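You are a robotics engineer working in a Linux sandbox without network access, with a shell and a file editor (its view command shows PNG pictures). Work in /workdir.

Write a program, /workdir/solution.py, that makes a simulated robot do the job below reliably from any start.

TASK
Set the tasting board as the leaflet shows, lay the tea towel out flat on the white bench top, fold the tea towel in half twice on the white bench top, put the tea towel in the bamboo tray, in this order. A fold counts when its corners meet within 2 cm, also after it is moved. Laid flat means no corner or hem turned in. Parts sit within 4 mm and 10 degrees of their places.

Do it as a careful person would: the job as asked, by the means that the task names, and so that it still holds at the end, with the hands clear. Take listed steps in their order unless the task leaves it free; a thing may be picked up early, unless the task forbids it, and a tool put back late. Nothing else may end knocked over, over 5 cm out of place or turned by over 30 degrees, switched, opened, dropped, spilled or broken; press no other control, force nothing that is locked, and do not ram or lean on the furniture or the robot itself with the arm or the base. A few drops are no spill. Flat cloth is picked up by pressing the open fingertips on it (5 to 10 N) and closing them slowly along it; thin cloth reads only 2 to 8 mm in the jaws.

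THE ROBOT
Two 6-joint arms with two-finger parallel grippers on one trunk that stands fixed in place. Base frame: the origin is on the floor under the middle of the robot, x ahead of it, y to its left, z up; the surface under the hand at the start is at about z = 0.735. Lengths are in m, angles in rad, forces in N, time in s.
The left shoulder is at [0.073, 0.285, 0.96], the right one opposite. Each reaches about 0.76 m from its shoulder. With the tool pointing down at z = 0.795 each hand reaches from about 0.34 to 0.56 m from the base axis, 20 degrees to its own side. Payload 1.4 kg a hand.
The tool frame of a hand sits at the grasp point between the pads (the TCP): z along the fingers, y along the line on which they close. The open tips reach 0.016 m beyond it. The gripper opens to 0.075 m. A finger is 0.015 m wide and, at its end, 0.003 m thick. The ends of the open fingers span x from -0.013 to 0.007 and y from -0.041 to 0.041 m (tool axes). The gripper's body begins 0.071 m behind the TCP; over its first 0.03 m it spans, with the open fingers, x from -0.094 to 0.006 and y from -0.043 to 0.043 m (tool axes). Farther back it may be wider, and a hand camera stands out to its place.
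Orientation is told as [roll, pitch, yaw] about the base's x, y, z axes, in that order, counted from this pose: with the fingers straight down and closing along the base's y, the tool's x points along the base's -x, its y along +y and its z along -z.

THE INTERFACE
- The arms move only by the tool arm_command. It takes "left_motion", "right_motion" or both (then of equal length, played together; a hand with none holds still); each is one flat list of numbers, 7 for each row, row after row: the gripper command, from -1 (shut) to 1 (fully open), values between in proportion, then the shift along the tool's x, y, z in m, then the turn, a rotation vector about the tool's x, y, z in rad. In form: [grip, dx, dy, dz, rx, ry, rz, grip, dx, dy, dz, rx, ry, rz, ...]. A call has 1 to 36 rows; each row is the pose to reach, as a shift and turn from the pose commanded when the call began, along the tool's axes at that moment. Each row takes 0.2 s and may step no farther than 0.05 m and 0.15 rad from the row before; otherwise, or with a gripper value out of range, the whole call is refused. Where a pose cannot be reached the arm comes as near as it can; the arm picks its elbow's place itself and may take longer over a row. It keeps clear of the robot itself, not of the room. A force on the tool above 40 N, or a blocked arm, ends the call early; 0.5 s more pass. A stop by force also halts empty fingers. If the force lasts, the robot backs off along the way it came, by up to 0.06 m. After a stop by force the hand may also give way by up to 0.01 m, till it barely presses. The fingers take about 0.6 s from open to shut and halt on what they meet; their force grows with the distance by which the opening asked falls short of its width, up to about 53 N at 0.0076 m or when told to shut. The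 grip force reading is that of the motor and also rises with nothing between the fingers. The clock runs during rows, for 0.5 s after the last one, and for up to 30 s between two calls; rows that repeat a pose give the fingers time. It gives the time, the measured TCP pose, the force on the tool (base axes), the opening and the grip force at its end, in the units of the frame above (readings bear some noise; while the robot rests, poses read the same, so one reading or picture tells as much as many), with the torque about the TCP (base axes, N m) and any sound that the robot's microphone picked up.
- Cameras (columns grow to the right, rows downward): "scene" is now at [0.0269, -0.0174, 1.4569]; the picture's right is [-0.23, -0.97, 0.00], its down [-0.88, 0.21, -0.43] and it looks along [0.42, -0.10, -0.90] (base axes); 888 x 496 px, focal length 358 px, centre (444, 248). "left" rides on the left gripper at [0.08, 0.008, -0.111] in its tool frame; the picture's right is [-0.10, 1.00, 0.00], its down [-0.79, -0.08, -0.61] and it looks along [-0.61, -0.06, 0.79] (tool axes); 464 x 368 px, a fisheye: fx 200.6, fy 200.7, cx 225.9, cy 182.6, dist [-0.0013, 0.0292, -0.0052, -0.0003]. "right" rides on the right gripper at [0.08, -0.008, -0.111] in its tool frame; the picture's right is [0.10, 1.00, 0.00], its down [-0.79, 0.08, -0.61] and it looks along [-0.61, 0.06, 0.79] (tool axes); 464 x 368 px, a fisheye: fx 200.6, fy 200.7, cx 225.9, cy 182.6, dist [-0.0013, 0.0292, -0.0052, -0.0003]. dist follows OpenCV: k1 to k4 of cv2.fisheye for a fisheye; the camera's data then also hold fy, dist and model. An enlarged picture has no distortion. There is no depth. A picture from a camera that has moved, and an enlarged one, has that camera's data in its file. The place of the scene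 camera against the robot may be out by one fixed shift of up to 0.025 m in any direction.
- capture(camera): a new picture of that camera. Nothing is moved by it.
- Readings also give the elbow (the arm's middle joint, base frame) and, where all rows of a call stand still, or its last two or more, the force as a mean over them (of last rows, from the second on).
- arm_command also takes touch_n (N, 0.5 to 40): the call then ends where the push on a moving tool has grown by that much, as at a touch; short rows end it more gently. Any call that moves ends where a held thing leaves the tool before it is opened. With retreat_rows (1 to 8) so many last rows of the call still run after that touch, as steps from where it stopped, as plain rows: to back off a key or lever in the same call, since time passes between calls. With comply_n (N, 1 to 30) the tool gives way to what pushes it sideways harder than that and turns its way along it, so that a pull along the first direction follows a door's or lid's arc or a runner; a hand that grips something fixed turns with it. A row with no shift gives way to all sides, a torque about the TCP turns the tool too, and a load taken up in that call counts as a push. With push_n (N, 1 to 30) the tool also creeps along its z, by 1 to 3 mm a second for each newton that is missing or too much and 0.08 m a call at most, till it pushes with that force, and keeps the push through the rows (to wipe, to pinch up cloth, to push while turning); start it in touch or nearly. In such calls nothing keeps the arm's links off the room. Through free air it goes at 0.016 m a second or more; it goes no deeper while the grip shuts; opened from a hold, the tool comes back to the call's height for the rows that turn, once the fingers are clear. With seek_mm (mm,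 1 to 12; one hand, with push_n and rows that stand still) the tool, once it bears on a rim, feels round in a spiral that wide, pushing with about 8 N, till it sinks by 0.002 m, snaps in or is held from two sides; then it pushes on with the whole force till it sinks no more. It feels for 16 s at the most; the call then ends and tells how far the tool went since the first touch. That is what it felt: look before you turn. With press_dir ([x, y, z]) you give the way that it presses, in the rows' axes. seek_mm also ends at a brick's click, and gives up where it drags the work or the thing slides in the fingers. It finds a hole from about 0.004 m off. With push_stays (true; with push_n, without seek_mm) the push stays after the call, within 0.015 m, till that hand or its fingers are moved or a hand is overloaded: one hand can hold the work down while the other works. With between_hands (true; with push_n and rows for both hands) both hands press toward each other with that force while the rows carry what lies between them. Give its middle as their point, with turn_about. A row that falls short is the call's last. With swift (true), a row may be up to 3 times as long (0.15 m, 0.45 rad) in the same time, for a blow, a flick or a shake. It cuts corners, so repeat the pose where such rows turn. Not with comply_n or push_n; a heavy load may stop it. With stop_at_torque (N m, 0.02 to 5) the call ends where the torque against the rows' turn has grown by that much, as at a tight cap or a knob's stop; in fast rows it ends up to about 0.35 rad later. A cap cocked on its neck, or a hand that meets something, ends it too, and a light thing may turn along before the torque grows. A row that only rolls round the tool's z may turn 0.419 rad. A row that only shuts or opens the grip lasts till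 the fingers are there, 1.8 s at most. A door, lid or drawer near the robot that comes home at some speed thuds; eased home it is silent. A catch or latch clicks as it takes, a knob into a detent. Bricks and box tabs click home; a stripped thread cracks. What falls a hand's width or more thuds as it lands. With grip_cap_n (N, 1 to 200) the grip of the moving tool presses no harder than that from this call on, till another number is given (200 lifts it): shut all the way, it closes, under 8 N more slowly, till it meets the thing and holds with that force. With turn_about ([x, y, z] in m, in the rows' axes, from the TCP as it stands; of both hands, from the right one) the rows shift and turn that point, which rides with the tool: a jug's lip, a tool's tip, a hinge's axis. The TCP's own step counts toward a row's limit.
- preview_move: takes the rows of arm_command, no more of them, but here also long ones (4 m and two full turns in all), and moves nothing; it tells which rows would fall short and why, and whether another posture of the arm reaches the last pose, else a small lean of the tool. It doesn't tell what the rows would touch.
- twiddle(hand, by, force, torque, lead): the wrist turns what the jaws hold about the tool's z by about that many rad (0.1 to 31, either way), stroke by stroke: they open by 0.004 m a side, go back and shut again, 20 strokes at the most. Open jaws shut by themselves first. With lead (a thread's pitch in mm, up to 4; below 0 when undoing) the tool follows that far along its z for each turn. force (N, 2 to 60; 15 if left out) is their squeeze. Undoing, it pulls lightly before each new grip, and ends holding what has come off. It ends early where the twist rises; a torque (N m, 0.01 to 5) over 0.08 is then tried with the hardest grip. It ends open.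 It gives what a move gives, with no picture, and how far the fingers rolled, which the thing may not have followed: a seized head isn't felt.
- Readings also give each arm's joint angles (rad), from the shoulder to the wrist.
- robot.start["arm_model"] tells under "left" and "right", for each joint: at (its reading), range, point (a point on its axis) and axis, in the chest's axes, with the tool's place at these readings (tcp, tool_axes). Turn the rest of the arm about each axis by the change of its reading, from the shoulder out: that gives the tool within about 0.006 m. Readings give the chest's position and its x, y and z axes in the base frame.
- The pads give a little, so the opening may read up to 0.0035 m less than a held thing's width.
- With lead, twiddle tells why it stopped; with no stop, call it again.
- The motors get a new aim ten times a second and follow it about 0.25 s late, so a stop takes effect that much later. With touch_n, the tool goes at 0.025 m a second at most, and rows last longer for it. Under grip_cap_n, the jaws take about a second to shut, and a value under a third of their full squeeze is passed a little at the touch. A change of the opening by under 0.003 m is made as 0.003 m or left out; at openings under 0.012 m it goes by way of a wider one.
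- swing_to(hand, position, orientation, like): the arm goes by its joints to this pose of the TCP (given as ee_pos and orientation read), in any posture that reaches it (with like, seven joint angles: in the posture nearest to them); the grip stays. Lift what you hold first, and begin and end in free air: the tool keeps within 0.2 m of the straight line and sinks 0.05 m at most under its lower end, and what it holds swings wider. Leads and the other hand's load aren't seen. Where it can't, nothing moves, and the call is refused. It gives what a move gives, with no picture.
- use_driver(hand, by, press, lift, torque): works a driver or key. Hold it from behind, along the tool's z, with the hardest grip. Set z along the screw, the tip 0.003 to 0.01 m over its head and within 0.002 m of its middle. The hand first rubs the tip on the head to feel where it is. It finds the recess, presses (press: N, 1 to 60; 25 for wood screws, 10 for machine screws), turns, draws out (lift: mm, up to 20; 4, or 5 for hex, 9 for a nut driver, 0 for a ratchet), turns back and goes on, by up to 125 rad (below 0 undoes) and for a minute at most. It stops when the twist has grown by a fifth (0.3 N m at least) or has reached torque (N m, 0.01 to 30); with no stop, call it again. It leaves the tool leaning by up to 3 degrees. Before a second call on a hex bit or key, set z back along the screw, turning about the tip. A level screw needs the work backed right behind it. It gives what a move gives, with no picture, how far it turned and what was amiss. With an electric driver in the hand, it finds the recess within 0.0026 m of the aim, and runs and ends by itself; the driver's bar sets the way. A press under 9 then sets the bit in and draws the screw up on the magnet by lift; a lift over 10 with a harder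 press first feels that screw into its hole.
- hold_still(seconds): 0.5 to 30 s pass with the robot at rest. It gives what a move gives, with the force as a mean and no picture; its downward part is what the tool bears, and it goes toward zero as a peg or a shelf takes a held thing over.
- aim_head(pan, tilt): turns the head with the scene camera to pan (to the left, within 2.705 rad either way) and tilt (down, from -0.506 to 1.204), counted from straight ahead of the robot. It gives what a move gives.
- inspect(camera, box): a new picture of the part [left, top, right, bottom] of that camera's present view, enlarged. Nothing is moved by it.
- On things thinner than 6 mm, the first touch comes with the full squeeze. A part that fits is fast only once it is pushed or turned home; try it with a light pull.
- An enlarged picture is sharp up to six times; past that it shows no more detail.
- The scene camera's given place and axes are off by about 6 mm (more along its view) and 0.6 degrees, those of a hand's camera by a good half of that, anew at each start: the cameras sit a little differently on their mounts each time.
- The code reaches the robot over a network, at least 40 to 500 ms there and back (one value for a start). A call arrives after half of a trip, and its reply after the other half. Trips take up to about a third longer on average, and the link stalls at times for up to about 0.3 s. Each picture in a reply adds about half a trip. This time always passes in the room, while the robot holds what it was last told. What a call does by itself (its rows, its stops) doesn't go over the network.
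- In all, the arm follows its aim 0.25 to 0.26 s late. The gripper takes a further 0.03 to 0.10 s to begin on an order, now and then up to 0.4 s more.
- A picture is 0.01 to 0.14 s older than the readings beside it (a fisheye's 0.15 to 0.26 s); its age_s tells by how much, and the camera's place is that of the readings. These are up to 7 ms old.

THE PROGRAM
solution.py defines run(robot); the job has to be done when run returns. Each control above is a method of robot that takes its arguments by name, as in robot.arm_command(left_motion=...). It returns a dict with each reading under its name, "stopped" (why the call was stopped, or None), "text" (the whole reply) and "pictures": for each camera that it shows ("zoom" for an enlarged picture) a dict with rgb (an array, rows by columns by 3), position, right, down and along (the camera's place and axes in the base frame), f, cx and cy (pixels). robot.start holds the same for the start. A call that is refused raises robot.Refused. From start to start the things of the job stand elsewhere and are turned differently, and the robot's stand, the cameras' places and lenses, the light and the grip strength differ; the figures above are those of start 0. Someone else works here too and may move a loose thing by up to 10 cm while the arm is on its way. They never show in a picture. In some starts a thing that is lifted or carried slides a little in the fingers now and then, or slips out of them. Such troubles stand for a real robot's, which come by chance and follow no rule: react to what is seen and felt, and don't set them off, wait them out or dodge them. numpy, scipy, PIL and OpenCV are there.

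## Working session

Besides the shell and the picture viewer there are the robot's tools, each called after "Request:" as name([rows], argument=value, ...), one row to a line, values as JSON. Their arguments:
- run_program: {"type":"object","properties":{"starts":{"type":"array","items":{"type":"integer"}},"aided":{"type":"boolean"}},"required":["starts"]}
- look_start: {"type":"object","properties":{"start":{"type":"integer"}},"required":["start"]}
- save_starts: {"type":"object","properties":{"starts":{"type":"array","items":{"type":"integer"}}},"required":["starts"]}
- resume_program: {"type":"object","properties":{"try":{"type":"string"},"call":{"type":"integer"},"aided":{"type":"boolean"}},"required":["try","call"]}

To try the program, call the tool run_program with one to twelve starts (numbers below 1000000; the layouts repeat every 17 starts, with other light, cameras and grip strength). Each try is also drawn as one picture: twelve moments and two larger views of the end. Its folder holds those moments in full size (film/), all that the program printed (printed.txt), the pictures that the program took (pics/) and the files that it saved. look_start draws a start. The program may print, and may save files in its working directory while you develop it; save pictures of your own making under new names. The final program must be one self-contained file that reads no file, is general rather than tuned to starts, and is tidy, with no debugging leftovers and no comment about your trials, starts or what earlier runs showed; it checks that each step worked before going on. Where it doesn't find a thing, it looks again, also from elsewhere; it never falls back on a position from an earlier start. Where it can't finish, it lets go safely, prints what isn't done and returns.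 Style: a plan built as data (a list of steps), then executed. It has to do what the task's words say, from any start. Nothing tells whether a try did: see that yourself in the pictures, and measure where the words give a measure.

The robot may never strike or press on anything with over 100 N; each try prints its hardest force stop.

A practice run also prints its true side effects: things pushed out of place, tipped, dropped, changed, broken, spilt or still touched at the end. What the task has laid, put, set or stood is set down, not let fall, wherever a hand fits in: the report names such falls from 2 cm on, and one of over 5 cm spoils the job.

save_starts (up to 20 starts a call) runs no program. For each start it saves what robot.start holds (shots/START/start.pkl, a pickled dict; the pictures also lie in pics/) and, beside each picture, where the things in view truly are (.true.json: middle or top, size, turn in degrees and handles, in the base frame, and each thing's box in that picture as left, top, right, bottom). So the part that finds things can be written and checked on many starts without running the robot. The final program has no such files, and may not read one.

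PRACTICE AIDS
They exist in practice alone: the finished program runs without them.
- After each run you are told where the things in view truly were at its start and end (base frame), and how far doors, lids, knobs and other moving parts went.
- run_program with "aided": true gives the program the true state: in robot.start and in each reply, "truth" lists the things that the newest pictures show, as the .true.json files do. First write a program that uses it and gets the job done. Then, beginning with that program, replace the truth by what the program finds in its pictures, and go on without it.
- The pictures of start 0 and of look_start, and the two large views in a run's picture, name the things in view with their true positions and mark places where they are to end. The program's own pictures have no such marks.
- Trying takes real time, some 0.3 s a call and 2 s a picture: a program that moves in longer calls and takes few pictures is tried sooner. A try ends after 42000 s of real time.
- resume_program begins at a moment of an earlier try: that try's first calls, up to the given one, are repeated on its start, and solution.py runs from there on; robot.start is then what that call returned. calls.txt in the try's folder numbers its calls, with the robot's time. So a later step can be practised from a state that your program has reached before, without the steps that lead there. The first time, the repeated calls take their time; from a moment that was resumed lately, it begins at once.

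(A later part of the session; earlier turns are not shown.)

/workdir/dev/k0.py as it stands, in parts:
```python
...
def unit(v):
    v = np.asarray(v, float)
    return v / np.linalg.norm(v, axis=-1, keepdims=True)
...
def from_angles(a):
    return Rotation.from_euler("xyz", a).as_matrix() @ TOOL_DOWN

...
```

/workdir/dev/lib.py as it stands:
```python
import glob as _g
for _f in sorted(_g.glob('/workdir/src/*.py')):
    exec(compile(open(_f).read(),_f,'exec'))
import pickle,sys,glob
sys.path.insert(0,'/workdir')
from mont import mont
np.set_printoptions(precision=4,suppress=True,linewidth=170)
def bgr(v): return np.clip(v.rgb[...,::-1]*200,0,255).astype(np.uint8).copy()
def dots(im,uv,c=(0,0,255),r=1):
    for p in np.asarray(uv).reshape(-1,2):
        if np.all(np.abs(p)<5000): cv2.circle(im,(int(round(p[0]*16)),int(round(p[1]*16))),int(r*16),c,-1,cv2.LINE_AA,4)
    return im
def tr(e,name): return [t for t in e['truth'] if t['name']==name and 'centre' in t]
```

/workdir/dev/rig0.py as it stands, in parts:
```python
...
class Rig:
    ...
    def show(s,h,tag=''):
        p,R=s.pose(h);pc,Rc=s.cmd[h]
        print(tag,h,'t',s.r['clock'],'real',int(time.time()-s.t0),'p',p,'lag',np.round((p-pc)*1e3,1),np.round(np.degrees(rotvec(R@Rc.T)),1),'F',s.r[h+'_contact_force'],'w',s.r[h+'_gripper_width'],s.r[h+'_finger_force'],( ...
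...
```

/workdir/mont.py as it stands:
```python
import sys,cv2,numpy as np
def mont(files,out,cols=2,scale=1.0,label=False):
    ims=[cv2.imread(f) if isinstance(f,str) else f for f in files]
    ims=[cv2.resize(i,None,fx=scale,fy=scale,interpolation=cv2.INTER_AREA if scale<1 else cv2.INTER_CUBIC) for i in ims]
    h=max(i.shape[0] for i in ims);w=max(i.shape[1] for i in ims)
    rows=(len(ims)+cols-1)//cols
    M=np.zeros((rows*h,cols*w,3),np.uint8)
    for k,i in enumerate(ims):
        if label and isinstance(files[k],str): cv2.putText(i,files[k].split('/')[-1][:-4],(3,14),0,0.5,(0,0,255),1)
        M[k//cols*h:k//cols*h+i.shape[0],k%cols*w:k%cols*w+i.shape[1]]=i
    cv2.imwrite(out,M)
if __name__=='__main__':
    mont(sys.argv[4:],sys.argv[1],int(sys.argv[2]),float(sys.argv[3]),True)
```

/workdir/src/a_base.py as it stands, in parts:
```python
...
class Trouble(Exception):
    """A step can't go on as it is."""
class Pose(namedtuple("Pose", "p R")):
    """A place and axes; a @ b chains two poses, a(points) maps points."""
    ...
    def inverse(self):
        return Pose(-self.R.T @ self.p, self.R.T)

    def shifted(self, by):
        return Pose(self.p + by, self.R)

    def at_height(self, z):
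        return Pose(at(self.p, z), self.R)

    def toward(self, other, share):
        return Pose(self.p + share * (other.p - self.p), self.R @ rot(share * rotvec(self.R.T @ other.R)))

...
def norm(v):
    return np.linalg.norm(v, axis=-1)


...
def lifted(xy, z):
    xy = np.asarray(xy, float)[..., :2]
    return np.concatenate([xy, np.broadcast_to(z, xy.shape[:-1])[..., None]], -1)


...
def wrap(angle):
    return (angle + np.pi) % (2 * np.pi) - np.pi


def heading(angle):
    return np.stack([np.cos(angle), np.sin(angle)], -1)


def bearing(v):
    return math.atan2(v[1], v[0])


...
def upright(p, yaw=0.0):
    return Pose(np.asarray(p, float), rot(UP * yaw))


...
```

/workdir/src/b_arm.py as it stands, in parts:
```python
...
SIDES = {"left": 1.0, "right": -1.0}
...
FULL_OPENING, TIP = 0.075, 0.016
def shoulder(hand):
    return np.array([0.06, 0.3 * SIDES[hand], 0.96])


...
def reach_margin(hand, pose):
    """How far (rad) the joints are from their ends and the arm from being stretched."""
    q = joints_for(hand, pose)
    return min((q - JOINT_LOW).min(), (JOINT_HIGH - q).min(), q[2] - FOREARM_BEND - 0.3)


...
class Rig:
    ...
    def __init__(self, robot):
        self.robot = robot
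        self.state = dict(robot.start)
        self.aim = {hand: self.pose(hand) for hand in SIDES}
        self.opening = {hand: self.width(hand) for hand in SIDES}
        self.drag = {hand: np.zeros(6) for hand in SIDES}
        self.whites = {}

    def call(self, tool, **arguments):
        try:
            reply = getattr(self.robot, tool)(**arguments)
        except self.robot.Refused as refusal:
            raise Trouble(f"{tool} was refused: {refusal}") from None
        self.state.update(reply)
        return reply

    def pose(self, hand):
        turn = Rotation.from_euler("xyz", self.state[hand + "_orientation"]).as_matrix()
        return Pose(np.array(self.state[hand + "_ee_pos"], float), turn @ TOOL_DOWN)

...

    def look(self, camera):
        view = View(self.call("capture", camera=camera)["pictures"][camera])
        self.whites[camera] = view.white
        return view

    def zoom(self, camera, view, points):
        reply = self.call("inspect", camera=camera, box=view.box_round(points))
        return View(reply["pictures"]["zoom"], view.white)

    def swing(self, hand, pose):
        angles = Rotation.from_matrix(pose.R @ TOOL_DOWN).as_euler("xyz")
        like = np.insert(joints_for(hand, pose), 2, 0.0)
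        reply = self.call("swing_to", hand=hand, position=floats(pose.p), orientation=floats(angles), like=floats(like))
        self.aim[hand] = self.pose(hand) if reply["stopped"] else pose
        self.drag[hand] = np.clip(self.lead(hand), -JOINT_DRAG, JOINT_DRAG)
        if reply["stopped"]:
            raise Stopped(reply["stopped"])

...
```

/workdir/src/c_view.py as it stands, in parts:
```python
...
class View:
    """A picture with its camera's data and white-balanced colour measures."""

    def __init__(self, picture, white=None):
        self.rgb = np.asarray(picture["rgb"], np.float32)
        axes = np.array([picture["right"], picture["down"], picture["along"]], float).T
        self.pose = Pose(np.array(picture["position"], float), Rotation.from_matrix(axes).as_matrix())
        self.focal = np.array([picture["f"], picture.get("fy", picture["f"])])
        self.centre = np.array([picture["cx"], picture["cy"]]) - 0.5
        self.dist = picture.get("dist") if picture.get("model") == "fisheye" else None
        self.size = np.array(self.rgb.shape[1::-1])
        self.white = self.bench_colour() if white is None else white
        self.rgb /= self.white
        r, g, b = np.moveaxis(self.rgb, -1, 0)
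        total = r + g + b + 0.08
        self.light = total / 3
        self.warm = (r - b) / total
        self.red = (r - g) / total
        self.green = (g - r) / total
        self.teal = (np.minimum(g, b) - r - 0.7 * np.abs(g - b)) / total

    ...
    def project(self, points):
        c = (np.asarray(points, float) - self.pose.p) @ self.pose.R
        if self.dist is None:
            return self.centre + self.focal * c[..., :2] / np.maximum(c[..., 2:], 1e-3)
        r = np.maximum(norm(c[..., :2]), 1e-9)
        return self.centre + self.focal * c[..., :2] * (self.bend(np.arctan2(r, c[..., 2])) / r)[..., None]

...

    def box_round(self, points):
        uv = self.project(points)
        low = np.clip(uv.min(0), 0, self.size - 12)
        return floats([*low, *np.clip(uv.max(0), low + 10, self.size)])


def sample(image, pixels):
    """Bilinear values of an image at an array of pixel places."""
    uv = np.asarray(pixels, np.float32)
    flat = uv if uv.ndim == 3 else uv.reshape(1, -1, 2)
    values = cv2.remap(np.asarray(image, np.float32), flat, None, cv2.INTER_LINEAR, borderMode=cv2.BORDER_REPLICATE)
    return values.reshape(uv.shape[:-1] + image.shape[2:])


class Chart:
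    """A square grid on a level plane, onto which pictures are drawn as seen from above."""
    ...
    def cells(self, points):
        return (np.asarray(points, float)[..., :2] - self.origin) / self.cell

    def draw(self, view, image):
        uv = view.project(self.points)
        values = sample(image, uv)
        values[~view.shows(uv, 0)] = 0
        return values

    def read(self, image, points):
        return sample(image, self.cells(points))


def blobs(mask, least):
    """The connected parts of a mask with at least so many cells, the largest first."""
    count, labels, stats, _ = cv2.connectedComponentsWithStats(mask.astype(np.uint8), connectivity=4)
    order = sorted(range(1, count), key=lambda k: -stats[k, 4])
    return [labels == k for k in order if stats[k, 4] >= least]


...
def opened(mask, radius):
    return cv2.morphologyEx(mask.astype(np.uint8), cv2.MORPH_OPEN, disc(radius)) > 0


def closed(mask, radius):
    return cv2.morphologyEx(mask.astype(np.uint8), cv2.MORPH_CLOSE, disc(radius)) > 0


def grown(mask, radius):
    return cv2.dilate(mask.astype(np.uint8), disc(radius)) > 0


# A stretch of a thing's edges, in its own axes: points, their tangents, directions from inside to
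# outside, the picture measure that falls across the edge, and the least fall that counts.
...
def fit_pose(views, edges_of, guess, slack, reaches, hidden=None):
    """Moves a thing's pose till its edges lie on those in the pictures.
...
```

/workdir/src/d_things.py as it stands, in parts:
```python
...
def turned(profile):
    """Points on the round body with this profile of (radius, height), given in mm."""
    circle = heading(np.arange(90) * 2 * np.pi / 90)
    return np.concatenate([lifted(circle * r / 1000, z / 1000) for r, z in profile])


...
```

View /workdir/pics/a.png

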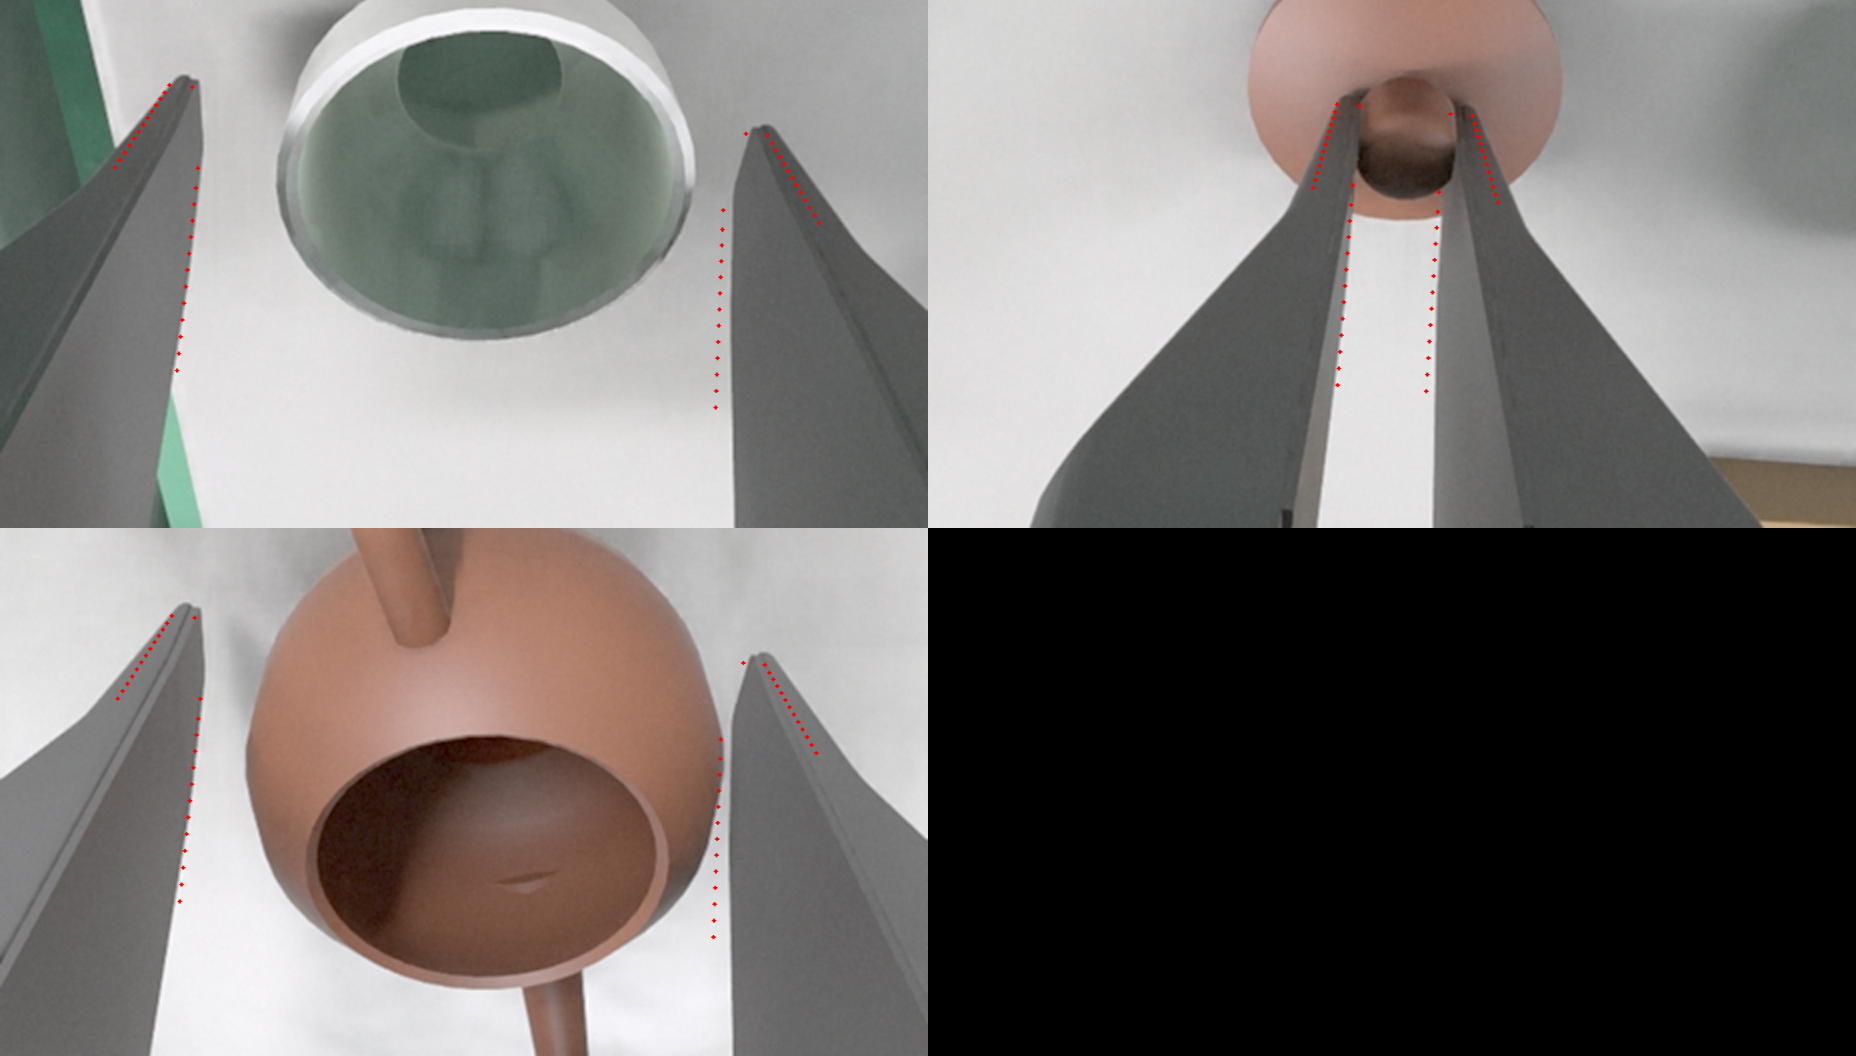

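```bash
cd /workdir; cat >> src/d_things.py <<'E'


def finger_edges(opening):
    """The two edges that taper toward each fingertip, in the tool's axes."""
    back, edges = np.linspace(0.002, 0.017, 16)[:, None], []
    for side in (-1, 1):
        for start, way, outward in (([-0.0065, 0.0004, TIP], [-1, 0, -1], -1), ([0.0065, 0.0034, TIP], [0, 0.17, -1], 1)):
            start, way = (start + np.array([0, opening / 2, 0])) * [1, side, 1], np.array(way) * [1, side, 1]
            edges.append(Edge(start + back * way, np.tile(unit(way), (16, 1)),
                              np.tile([0, side * outward, 0], (16, 1)), "-light", 0.05))
    return edges
E
cd dev; cat > t3.py <<'E'
from lib import *
import k0
for d in sorted(glob.glob('../runs/008_*')):
    L=pickle.load(open(d+'/log.pkl','rb')); out=[]
    for i,e in enumerate(L):
        if e['pic'].get('model')!='fisheye': continue
        h=e['cam']; v=View(e['pic']); tool=Pose(np.array(e['state'][h+'_ee_pos']),k0.from_angles(e['state'][h+'_orientation']))
        tool=tool.shifted(v.pose.p-tool([0.0807,0.008*SIDES[h],-0.1103]))
        f=fit_pose([v],lambda eye,reach:finger_edges(e['state'][h+'_gripper_width']),tool,[.003,.003,.003,0,0,0],[.004,.003,.002,.001])
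        out.append(f"{np.round(tool.inverse()(f.pose.p)*1e3,1)} {f.share:.2f}")
    print(d[-2:],' '.join(out))
E
python3 t3.py
```

```text
17 [-2.3 -0.4 -4.1] 0.94 [-2.  -0.2 -4.2] 0.97 [-2.1 -0.4 -4.4] 0.97 [-2.1 -0.5 -4.1] 0.97 [-2.1 -0.1 -4.4] 0.81
18 [-3.4  1.4  4.8] 1.00 [-3.8  1.7  4.9] 0.94 [-3.4  1.4  4.9] 0.97 [-3.5  1.5  4.7] 0.98 [-3.5  1.2  4.9] 0.86
19 [-2.3 -1.   3.7] 0.83 [-2.5 -0.9  3.4] 0.72 [-2.6 -0.8  4.2] 0.84 [-2.5 -0.8  4.3] 0.88 [-2.9 -0.8  3.8] 1.00
20 [ 4.6 -0.2 -5.1] 1.00 [ 4.5  0.4 -5.4] 0.91 [ 4.6 -0.1 -5. ] 0.98 [ 4.5 -0.3 -5.2] 1.00 [ 4.8 -0.1 -5. ] 0.98
22 [-6.4  0.9  3.6] 0.97 [-6.2  1.1  3.5] 0.98 [-6.3  1.3  3.6] 0.95 [-6.1  1.3  3.1] 0.95
24 [-1.2 -3.3  0.6] 0.95 [-1.1 -3.   0.7] 0.95 [-1.  -3.2  0.5] 0.91 [-1.  -3.1  0.8] 0.94 [-1.  -3.   1.2] 0.73
25 [-1.2  0.8 -4.6] 0.98 [-1.5  0.7 -4.1] 0.84 [-1.5  0.9 -4.3] 0.80 [-1.4  0.9 -4.1] 0.84
27 [1.1 2.  1. ] 0.98 [1.  2.  2.2] 0.88 [1.2 2.  1.8] 0.95 [1.3 2.2 1.5] 0.98
28 [-4.8 -2.2  1.8] 0.98 [-5.  -2.2  1.7] 0.98 [-4.8 -2.2  1.7] 0.95 [-4.9 -2.2  2.2] 0.95 [-5.1 -2.3  2. ] 0.88
30 [-5.  -1.5  0.3] 0.98 [-4.7 -1.5 -0.1] 0.95 [-4.9 -1.4  0.2] 0.94 [-4.7 -1.6  0.7] 0.98 [-4.8 -1.4  0.5] 1.00
32 [ 1.2 -2.3 -5.9] 0.97 [ 1.3 -2.4 -6. ] 0.95 [ 1.2 -2.4 -6. ] 0.97 [ 1.1 -2.5 -5.8] 0.94 [ 1.  -2.4 -6.1] 0.98
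33 
```

```bash
cd /workdir; python3 - <<'E'
s=open('src/c_view.py').read()
s=s.replace("def __init__(self, picture, white=None):","def __init__(self, picture, white=None, shift=(0, 0, 0)):")
s=s.replace("""        self.pose = Pose(np.array(picture["position"], float), Rotation.from_matrix(axes).as_matrix())
""","""        self.pose = Pose(np.array(picture["position"], float) + axes @ shift, Rotation.from_matrix(axes).as_matrix())
""")
s=s.replace('''    def box_round(self, points):''','''    def covered(self, clouds, margin):
        """A mask of the picture's part that convex clouds of points take up, grown by a margin in pixels."""
        mask = np.zeros(self.light.shape, np.uint8)
        for cloud in clouds:
            uv = np.clip(self.project(cloud), -2000, 2000)
            cv2.fillConvexPoly(mask, cv2.convexHull(np.round(uv).astype(np.int32)), 1)
        return grown(mask, margin)

    def box_round(self, points):''')
s=s.replace('''# A stretch of a thing's edges''','''def find_slab(chart, evidence, half, yaws, band=0.02):
    """The best level pose for a rectangle with evidence for it inside and against it all round, and its score."""
    reach = int((norm(half) + band) / chart.cell) + 1
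    steps = np.arange(-reach, reach + 1) * chart.cell
    grid = np.stack(np.meshgrid(steps, steps), -1)
    found = []
    for yaw in yaws:
        beyond = (np.abs(grid @ rot(UP * yaw)[:2, :2]) - half).max(-1)
        inside, around = beyond <= 0, (beyond > 0) & (beyond <= band)
        score = cv2.filter2D(evidence.astype(np.float32), -1, inside / inside.sum() - around / around.sum(),
                             borderType=cv2.BORDER_CONSTANT)
        _, best, _, cell = cv2.minMaxLoc(score)
        found.append((upright(at(chart.place(cell), chart.z), yaw), best / 2))
    return max(found, key=lambda f: f[1])


def round_spots(chart, mask, inner, outer, least):
    """The places where a mask fills a circle of the inner radius and leaves a band beyond the outer one free."""
    reach = int(outer / chart.cell) + 5
    steps = np.arange(-reach, reach + 1) * chart.cell
    radius = np.hypot(*np.meshgrid(steps, steps))
    inside, around = radius <= inner, (radius >= outer) & (radius <= steps[-1])
    score = cv2.filter2D(mask.astype(np.float32), -1, inside / inside.sum() - around / around.sum())
    score = cv2.GaussianBlur(score, (0, 0), 0.003 / chart.cell)
    spots = []
    while score.max() > least and len(spots) < 30:
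        cell = cv2.minMaxLoc(score)[3]
        spots.append(chart.place(cell))
        cv2.circle(score, cell, int(1.5 * outer / chart.cell), 0, -1)
    return spots


# A stretch of a thing's edges''')
open('src/c_view.py','w').write(s)
s=open('src/b_arm.py').read()
a=s.index("    def look(self"); b=s.index("    def swing(self")
s=s[:a]+'''    def look(self, camera):
        if camera in SIDES:
            self.call("hold_still", seconds=0.5)
        return View(self.call("capture", camera=camera)["pictures"][camera], None, self.camera_shift[camera])

    def zoom(self, camera, view, points):
        reply = self.call("inspect", camera=camera, box=view.box_round(points))
        return View(reply["pictures"]["zoom"], view.white, self.camera_shift[camera])

    def shift_camera(self, camera, view, by):
        """Corrects a camera's given place, for this view and from now on."""
        self.camera_shift[camera] = self.camera_shift[camera] + view.pose.R.T @ by
        view.pose = view.pose.shifted(by)

'''+s[b:]
s=s.replace("        self.whites = {}\n","        self.camera_shift = {camera: np.zeros(3) for camera in (\"scene\", *SIDES)}\n")
open('src/b_arm.py','w').write(s)
E
cat > src/e_find.py <<'E'
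# ---------------------------------------------------------------- finding the things

Part = namedtuple("Part", "kind pose")
Seat = namedtuple("Seat", "name kind place")  # place: in the board's axes
SEATS = [Seat("teapot", POT, upright(at(POT_SEAT, -SEAT_DEPTH))),
         Seat("lid", LID, upright(at(POT_SEAT, -SEAT_DEPTH + 0.041))),
         *(Seat(f"cup {k + 1}", CUP, upright(at(seat, -SEAT_DEPTH))) for k, seat in enumerate(CUP_SEATS))]
WORK_MIDDLE = np.array([0.4, 0.0])


def is_wood(view):
    return (view.warm > 0.07) & (view.red > 0.02) & (view.red < 0.15)


def is_bare(view):
    return (np.abs(view.warm) < 0.04) & (np.abs(view.green) < 0.025) & (view.light > 0.5)


def is_clay(view):
    return view.red > 0.15


def is_glaze(view):
    return (view.green > 0.025) & (view.teal < 0.045)


def is_cloth(view):
    return view.teal > 0.05


def beyond_edge(slab, half, points):
    """How far points lie outside a rectangle, seen from above (below 0: inside)."""
    return (np.abs((np.asarray(points)[..., :2] - slab.p[:2]) @ slab.R[:2, :2]) - half).max(-1)


def slab_corners(slab, half, margin=0.0):
    return slab(lifted((half + margin) * np.array([[-1, -1], [1, -1], [1, 1], [-1, 1]]), 0.0))


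def levelled(pose, z):
    return upright(at(pose.p, z), pose.yaw)


def find_bench(view):
    chart = Chart(WORK_MIDDLE, 1.1, 0.008)
    green = (view.green > 0.03) & ~is_cloth(view)
    evidence = chart.draw(view, np.where(green, -1.0, is_bare(view) | is_wood(view) | is_cloth(view)))
    bench, _ = find_slab(chart, evidence, BENCH_HALF, np.radians(np.arange(-90, 90, 5)), 0.04)
    bench, score = find_slab(chart, evidence, BENCH_HALF, bench.yaw + np.radians(np.arange(-4, 5)), 0.04)
    if score < 0.5:
        raise Trouble("the white bench top isn't in view")
    return bench


def wood_evidence(view, chart):
    return chart.draw(view, np.where(is_wood(view), 1.0, -1.0 * is_bare(view)))


def not_board(view):
    """What may hide the board: the dark hand, clay, glaze and cloth."""
    dark = (view.light < 0.5) & (view.warm < 0.07)
    return grown(opened(dark & (view.light < 0.33) | is_clay(view) | (view.green > 0.03), 1), 1).astype(np.float32)


def board_in_scene(rig, view):
    """The board's pose by the scene camera, its real height as that camera sees it, and the enlarged picture."""
    chart = Chart(WORK_MIDDLE, 0.65, 0.005, BOARD_Z)
    rough, score = find_slab(chart, wood_evidence(view, chart), BOARD_HALF, np.radians(np.arange(0, 180, 6)))
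    if score < 0.45:
        raise Trouble("the tasting board isn't in view")
    corners = slab_corners(rough, BOARD_HALF, 0.02)
    close = rig.zoom("scene", view, np.concatenate([corners, corners + 0.06 * UP]))
    hidden, fits = [not_board(close)], []
    for yaw in (0, np.pi):
        guess = rough @ upright(np.zeros(3), yaw)
        fit = fit_pose([close], board_edges, guess, [0.02, 0.02, 0.02, 0.008, 0.008, 0.1],
                       [0.012, 0.006, 0.003, 0.0015, 0.001], hidden)
        fits.append((fit.share + clay_or_glaze(close, fit.pose), fit))
    fit = max(fits, key=lambda f: f[0])[1]
    if fit.share < 0.45:
        raise Trouble("the tasting board doesn't show clearly")
    return fit.pose, close


def clay_or_glaze(view, board):
    """How much of the pot and the cups shows where they would stand on a board in this pose."""
    tops = [(seat.kind, view.project((board @ seat.place)(UP * seat.kind.height))) for seat in SEATS]
    return sum(0.2 * float(sample(is_glaze(view) if kind is CUP else is_clay(view), uv)) for kind, uv in tops)


def find_leaflet(view, bench, board):
    """The block that the leaflet's stand takes up, from the brown pictures on it; None if it doesn't show."""
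    chart = Chart(board.p, 0.55, 0.004)
    prints = opened(chart.draw(view, view.warm > 0.06) > 0.5, 4)
    prints &= beyond_edge(board, BOARD_HALF, chart.points) > 0.03
    prints &= beyond_edge(bench, BENCH_HALF, chart.points) < 0.0
    back = bench.R[:, 0] * np.sign(bench.R[:, 0] @ bench.p)
    patches = [chart.points[blob] for blob in blobs(prints, 0.004 / chart.cell ** 2)]
    patches = [p for p in patches if (p.mean(0) - board.p) @ back > 0.08 and len(p) * chart.cell ** 2 < 0.035]
    if len(patches) < 2:
        return None
    points = np.concatenate(patches)
    facing = max((at(heading(bearing(back) + turn), 0) for turn in np.arange(-0.6, 0.6, 0.02)),
                 key=lambda d: (points @ d).min() - points.mean(0) @ d)
    front = (points @ facing).min()
    row = points[points @ facing < front + 0.1] @ np.cross(UP, facing)
    middle = (front + 0.085) * facing + (row.min() + row.max()) / 2 * np.cross(UP, facing)
    return Block(upright(at(middle, BENCH_Z), bearing(facing)), np.array([0.095, 0.22]), 0.0, BENCH_Z + 0.27)


def find_tray(view, middle, reach, others):
    """The tray's pose in a view, and how much of it showed; others: blocks that it can't be."""
    chart = Chart(middle, reach, 0.005, TRAY_RIM_Z - 0.005)
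    evidence = wood_evidence(view, chart)
    for block in others:
        evidence[beyond_edge(block.pose, block.half, chart.points) < 0.02] = -1
    rough, score = find_slab(chart, evidence, TRAY_HALF, np.radians(np.arange(-45, 45, 5)))
    fit = fit_pose([view], tray_edges, rough.at_height(TRAY_RIM_Z), [0.01, 0.01, 0.005, 0.01, 0.01, 0.1],
                   [0.012, 0.006, 0.003], [not_board(view)])
    return fit.pose, score if fit.share > 0.4 else 0.0


def spots_of(kind, view, middle, reach):
    """Where parts of a kind may stand, going by their colour and size."""
    if kind is CUP:
        chart = Chart(middle, reach, 0.002, BENCH_Z + CUP.height)
        return round_spots(chart, chart.draw(view, is_glaze(view)), 0.017, 0.027, 0.4)
    chart = Chart(middle, reach, 0.002, BENCH_Z + (0.03 if kind is POT else 0.01))
    clay = closed(chart.draw(view, is_clay(view)) > 0.5, 2)
    clay = ndimage.binary_fill_holes(clay)
    return round_spots(chart, clay, *((0.028, 0.038, 0.62) if kind is POT else (0.018, 0.027, 0.62)))


def fit_part(kind, views, guess, shift, tilt, hidden=None):
    reaches = [r for r in (0.012, 0.007, 0.004) if r < 1.6 * np.max(shift)] + [0.003, 0.002, 0.001, 0.0007]
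    return fit_pose(views, kind.edges, guess, [*np.broadcast_to(shift, 3), tilt, tilt, 0.0], reaches, hidden)


def spout_turn(view, pot, turns):
    """The pot's pose, turned about its axis so that its handle and spout lie on those in the picture."""
    clay = is_clay(view) | (view.light < 0.1) & (view.red > 0.05)
    centre = view.project(pot(UP * 0.025))
    scale = view.focal[0] / norm(pot.p - view.pose.p)
    rows, columns = np.indices(clay.shape)
    near = (np.hypot(columns - centre[0], rows - centre[1]) < 0.06 * scale) & ~view.covered([pot(POT_BODY)], 2)
    evidence = (np.where(clay, 1.0, -1.0 * (view.light > 0.33)) * near).astype(np.float32)

    def overlap(turn):
        mask = np.zeros(clay.shape, np.uint8)
        balls = (pot @ upright(np.zeros(3), turn))(POT_LIMBS[:, :3])
        radii = POT_LIMBS[:, 3] * view.focal[0] / ((balls - view.pose.p) @ view.pose.R[:, 2])
        for uv, radius in zip(np.round(view.project(balls) * 8).astype(int), radii):
            cv2.circle(mask, tuple(map(int, uv)), int(radius * 8), 1, -1, cv2.LINE_8, 3)
        return cv2.sumElems(cv2.bitwise_and(evidence, evidence, mask=mask))[0]

    best = max(turns, key=overlap)
    best = max(best + np.arange(-0.05, 0.051, 0.01), key=overlap)
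    return pot @ upright(np.zeros(3), best)


def seats_filled(view, board):
    """The seats in which the right part stands, going by an enlarged picture of the board."""
    filled = []
    for seat in SEATS:
        place = board @ seat.place
        if seat.kind is LID:
            mouth = sample(view.light, view.project(place(turned([(8, 10), (13, 10)])))).mean()
            belly = np.percentile(sample(view.light, view.project(place(turned([(24, 4)])))), 70)
            there = SEATS[0] in filled and mouth > 0.62 * belly
        else:
            fit = fit_part(seat.kind, [view], place, [0.003, 0.003, 0.0005], 0.02)
            there = fit.share > 0.45 and norm(fit.pose.p - place.p) < 0.003
            if there and seat.kind is POT:
                there = abs(wrap(spout_turn(view, fit.pose, np.arange(-3.1, 3.2, 0.1)).yaw - place.yaw)) < 0.14
        if there:
            filled.append(seat)
    return filled
E
cat > src/d_space.py <<'E'
# ---------------------------------------------------------------- room for the hands

# An upright block from the bench to its top, with its corners rounded by a radius that adds to its size.
Block = namedtuple("Block", "pose half radius top")
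ROBOT_BLOCKS = [Block(upright([-0.04, 0, 0]), np.array([0.2, 0.425]), 0.0, 0.85),
                *(Block(upright(shoulder(hand)), np.zeros(2), 0.06, 1.05) for hand in SIDES)]


def hand_balls(opening):
    """Balls (x, y, z, radius) in the tool's axes that stand for the fingers, the gripper and its camera."""
    balls = [(x, side * (opening / 2 + 0.002 + 0.06 * back), TIP - 0.003 - back, 0.003 + 0.06 * back)
             for side in (-1, 1) for back in (0.0, 0.01, 0.02, 0.032, 0.044, 0.056)
             for x in np.linspace(0.003, -0.005 - back, 2 + int(back / 0.012))]
    balls += [(x, side * (opening / 2 + 0.004), -0.047, 0.009) for side in (-1, 1) for x in (-0.072, -0.087)]
    balls += [(x, y, -0.085, 0.016) for x in (-0.08, -0.044, -0.008) for y in (-0.03, 0.0, 0.03)]
    balls += [(-0.044, 0, -0.125, 0.04), (-0.044, 0, -0.175, 0.05), (0.08, 0, -0.111, 0.018), (0.035, 0, -0.135, 0.012)]
    return np.array(balls)


def gap(tool, balls, blocks):
    """The least distance between balls that ride on the tool and blocks."""
    points, least = tool(balls[:, :3]), 1.0
    for block in blocks:
        outside = np.abs((points[:, :2] - block.pose.p[:2]) @ block.pose.R[:2, :2]) - block.half
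        beside = norm(np.maximum(outside, 0)) + np.minimum(outside.max(1), 0) - block.radius
        least = min(least, (np.maximum(beside, points[:, 2] - block.top) - balls[:, 3]).min())
    return least


def facing_out(hand, point):
    """The heading from a shoulder to a point."""
    return bearing(np.asarray(point)[:2] - shoulder(hand)[:2])


def drawn_in(hand, pose, margin=0.08):
    """The pose, brought toward the shoulder as far as it takes for the arm to reach it."""
    inward = -at(heading(facing_out(hand, pose.p)), 0)
    options = (pose.shifted(inward * by) for by in (*np.arange(0, 0.25, 0.01), *np.arange(-0.02, -0.2, -0.02)))
    return next((option for option in options if reach_margin(hand, option) > margin), pose)


def way_round(hand, a, b):
    """Poses from a to b round the shoulder, with the wrist turning the way that it can."""
    ends = []
    for pose in (a, b):
        out, yaw = facing_out(hand, pose.p), bearing(pose.R[:, 1]) - np.pi / 2
        ends.append([out, norm((pose.p - shoulder(hand))[:2]), wrap(yaw - out), pose.p[2]])
    ends = np.array(ends)
    tilts = [Pose(np.zeros(3), rot(-UP * (end[0] + end[2])) @ pose.R) for end, pose in zip(ends, (a, b))]
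    count = max(2, math.ceil(norm(b.p - a.p) / 0.03), math.ceil(abs(ends[1, 2] - ends[0, 2]) / 0.2))
    way = []
    for share in np.arange(1, count) / count:
        out, radius, turn, z = ends[0] + share * (ends[1] - ends[0])
        place = at(shoulder(hand)[:2] + radius * heading(out), z)
        way.append(drawn_in(hand, Pose(place, rot(UP * (out + turn)) @ tilts[0].toward(tilts[1], share).R), 0.03))
    return way + [b]


def way_over(hand, a, b, balls, blocks, room=0.014):
    """The lowest way from a to b that rises, keeps clear of the blocks and ends straight over b."""
    for z in np.arange(max(a.p[2], b.p[2]), 0.95, 0.005):
        up, over = (drawn_in(hand, pose.at_height(z), 0.02) for pose in (a, b))
        way = way_round(hand, up, over)
        ends = min(gap(up, balls, blocks), gap(over, balls, blocks), room)
        if ends > 0 and all(gap(pose, balls, blocks) >= ends - 0.001 for pose in way):
            break
    return [up, *way]
E
cd dev; cat > t3.py <<'E'
from lib import *
import time
class FakeRig:
    def __init__(s,L): s.L=L
    def zoom(s,cam,view,points):
        c=np.mean(points,0)
        Z=[View(e['pic'],view.white) for e in s.L[1:] if e['cam']=='scene']
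        z=min(Z,key=lambda z:norm(z.project(c)-z.size/2)/z.focal[0]); z.pose=Pose(view.pose.p,z.pose.R); return z
ims=[]
for d in sorted(glob.glob('../runs/008_*')):
    L=pickle.load(open(d+'/log.pkl','rb'))
    if not L: continue
    e=L[0]; v=View(e['pic']); t0=time.time(); rig=FakeRig(L)
    bench=find_bench(v); board,close=board_in_scene(rig,v); dz=BOARD_Z-board.p[2]; v.pose=v.pose.shifted(UP*dz); filled=seats_filled(close,board); board=levelled(board,BOARD_Z)
    tb=[t for t in e['truth'] if t['name']=='white bench top'][0]; b=tr(e,'tasting board')[0]; off=board.p[:2]-b['centre'][:2]
    leaf=find_leaflet(v,bench,board); tray,sc=find_tray(v,WORK_MIDDLE,0.75,[Block(board,BOARD_HALF,0,0),leaf]); tt=tr(e,'bamboo tray')
    print(d[-2:],'bench',np.round((bench.p[:2]-tb['top'][:2]-off)*1e3),round(np.degrees(bench.yaw)-tb['yaw']),'board',np.round(off*1e3),round(dz*1e3),round(np.degrees(board.yaw)-b['yaw'],1),len(filled),'tray',round(sc,2),tt and (np.round((tray.p[:2]-tt[0]['centre'][:2]-off)*1e3),round(np.degrees(tray.yaw)-tt[0]['yaw'])))
    ch=Chart([0.5,0],0.8,0.0025); im=np.clip(ch.draw(v,v.rgb)[...,::-1]*200,0,255).astype(np.uint8).copy()
    for p,hf in ((bench,BENCH_HALF),(board,BOARD_HALF),(leaf.pose,leaf.half),(tray,TRAY_HALF)): cv2.polylines(im,[ch.cells(slab_corners(p,hf)).round().astype(np.int32)],True,(0,0,255))
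    out=[]
    for K,name in ((POT,'clay teapot'),(LID,'teapot lid'),(CUP,'tasting cup')):
        for s in spots_of(K,v,WORK_MIDDLE,0.8):
            if beyond_edge(bench,BENCH_HALF,s)>0 or beyond_edge(leaf.pose,leaf.half,s)<0: continue
            f=fit_part(K,[v],upright(at(s,BENCH_Z)),[.004,.004,.0005],.005)
            t=min(tr(e,name),key=lambda t:norm(t['centre'][:2]-s)); txt=f"{K.name[0]} {np.round((f.pose.p[:2]-t['centre'][:2]-off)*1e3)} {f.share:.2f}"
            if K is POT:
                z=rig.zoom('scene',v,[f.pose.p]); f=fit_part(K,[z],f.pose,[.004,.004,.0005],.01); txt+=f" {f.share:.2f} yaw {np.degrees(wrap(spout_turn(z,f.pose,np.arange(-3.1,3.2,.1)).yaw-np.radians(t['yaw']))):.0f}"
            out.append(txt); dots(im,ch.cells(s),(255,0,255),3)
    print('    ',' | '.join(out),round(time.time()-t0,1))
    im=im.transpose(1,0,2)[::-1,::-1][100:520].copy(); ims.append(im)
mont(ims,'../pics/a.png',4,.7)
E
python3 t3.py
```

```text
Traceback (most recent call last):
  File "/workdir/dev/t3.py", line 14, in <module>
    bench=find_bench(v); board,close=board_in_scene(rig,v); dz=BOARD_Z-board.p[2]; v.pose=v.pose.shifted(UP*dz); filled=seats_filled(close,board); board=levelled(board,BOARD_Z)
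  File "/workdir/src/e_find.py", line 51, in find_bench
    raise Trouble("the white bench top isn't in view")
lib.Trouble: the white bench top isn't in view
```

View /workdir/pics/a.png

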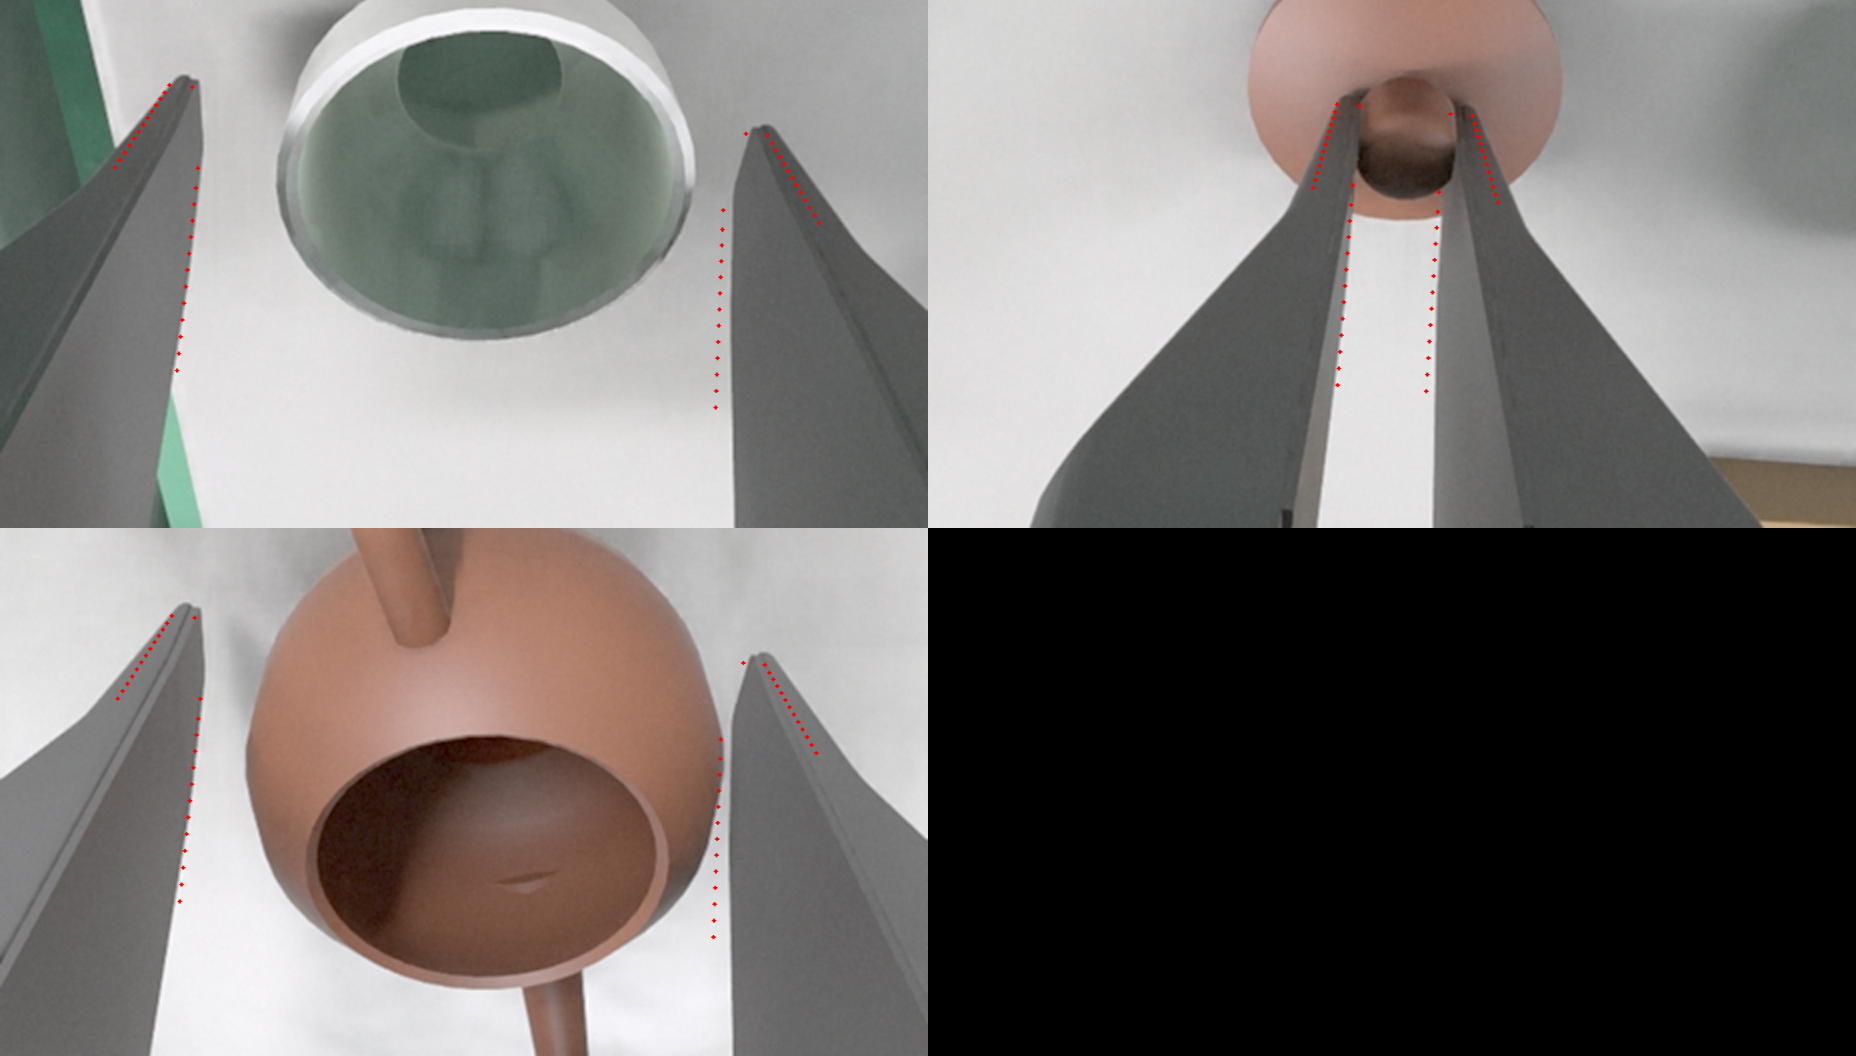

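```bash
cd /workdir; python3 - <<'E'
s=open('src/e_find.py').read()
s=s.replace("""    if score < 0.5:
        raise Trouble("the white""","""    dbg("bench score", score)
    if score < 0.3:
        raise Trouble("the white""")
open('src/e_find.py','w').write(s)
s=open('dev/lib.py').read()
s=s.replace("import glob as _g\n","import glob as _g\ndef dbg(*a): print('   #',*[np.round(x,4) if isinstance(x,(float,np.ndarray,np.floating)) else x for x in a])\n")
open('dev/lib.py','w').write(s)
E
cd dev; python3 t3.py
```

```text
   # bench score 0.4418
17 bench [10.  6.] 90 board [ -6. -12.] 13 -1.0 0 tray 0.83 []
     t [3. 2.] 0.63 0.78 yaw -1 | l [ 61. 416.] 0.39 | c [-2.  0.] 0.82 | c [-0.  3.] 0.59 | c [-2. -2.] 0.39 | c [404. 267.] 0.34 1.3
   # bench score 0.3946
18 bench [ 280. -304.] -2 board [12.  2.] 15 0.2 0 tray 0.79 []
     t [-1. -0.] 0.64 0.79 yaw 1 | l [ 70. 300.] 0.28 | l [-2.  1.] 0.53 | c [-3.  2.] 0.59 | c [-0.  1.] 0.63 | c [-1.  1.] 0.63 | c [593. 192.] 0.14 | c [ 815. -101.] 0.23 1.3
   # bench score 0.6519
19 bench [-25.  -1.] 90 board [ 1. -1.] 23 -0.4 0 tray 0.81 []
     t [ 2. -0.] 0.72 0.89 yaw -2 | l [-0.  1.] 1.00 | c [ 1. -1.] 0.95 | c [-0. -1.] 0.95 | c [-0.  2.] 0.73 | c [371. -83.] 0.28 1.2
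   # bench score 0.712
20 bench [-24.  -6.] 89 board [ 8. -6.] 20 0.1 0 tray 0.84 []
     t [1. 2.] 0.69 0.85 yaw -1 | l [ 23. 288.] 0.08 | c [1. 1.] 0.49 | c [-1.  4.] 0.52 | c [-1.  2.] 0.63 | c [ 333. -113.] 0.30 | c [376.  13.] 0.28 1.2
   # bench score 0.4868
22 bench [ 2. -5.] 90 board [2. 7.] 19 0.1 0 tray 0.73 (array([ 6., 11.]), 90)
     t [ 0. -3.] 0.65 0.83 yaw 0 | l [ -0. 221.] 0.11 | l [ 0. -1.] 0.66 | c [-1.  0.] 0.50 | c [ 0. -1.] 0.65 | c [-1.  2.] 0.55 | c [485. 406.] 0.37 | c [646. 795.] 0.00 | c [239.  -4.] 0.34 | c [648. 745.] 0.00 1.2
   # bench score 0.5147Traceback (most recent call last):
  File "/workdir/dev/t3.py", line 16, in <module>
    leaf=find_leaflet(v,bench,board); tray,sc=find_tray(v,WORK_MIDDLE,0.75,[Block(board,BOARD_HALF,0,0),leaf]); tt=tr(e,'bamboo tray')
                                              ~~~~~~~~~^^^^^^^^^^^^^^^^^^^^^^^^^^^^^^^^^^^^^^^^^^^^^^^^^^^^^^^
  File "/workdir/src/e_find.py", line 117, in find_tray
    evidence[beyond_edge(block.pose, block.half, chart.points) < 0.02] = -1
                         ^^^^^^^^^^
AttributeError: 'NoneType' object has no attribute 'pose'
```

```bash
cd /workdir/dev; cat > t4.py <<'E'
from lib import *
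ims=[]
for k in (17,18,24):
    L=pickle.load(open(f'../runs/008_start{k}/log.pkl','rb')); v=View(L[0]['pic'])
    m=np.zeros(v.rgb.shape,np.uint8); m[is_bare(v)]=200; m[v.warm>.06]=(0,100,100); m[is_wood(v)]=(0,200,255); m[is_clay(v)]=(0,0,255); m[is_glaze(v)]=(0,160,0); m[is_cloth(v)]=(255,200,0)
    ims+=[L[0]['pic']['rgb'][...,::-1][:400,100:800].copy(),m[:400,100:800]]; print(v.white)
mont(ims,'../pics/a.png',2,1)
E
python3 t4.py
```

```text
[204.8415 213.3488 213.0652]
[208.4679 218.2068 226.9938]
[224.7113 228.078  210.2703]
```

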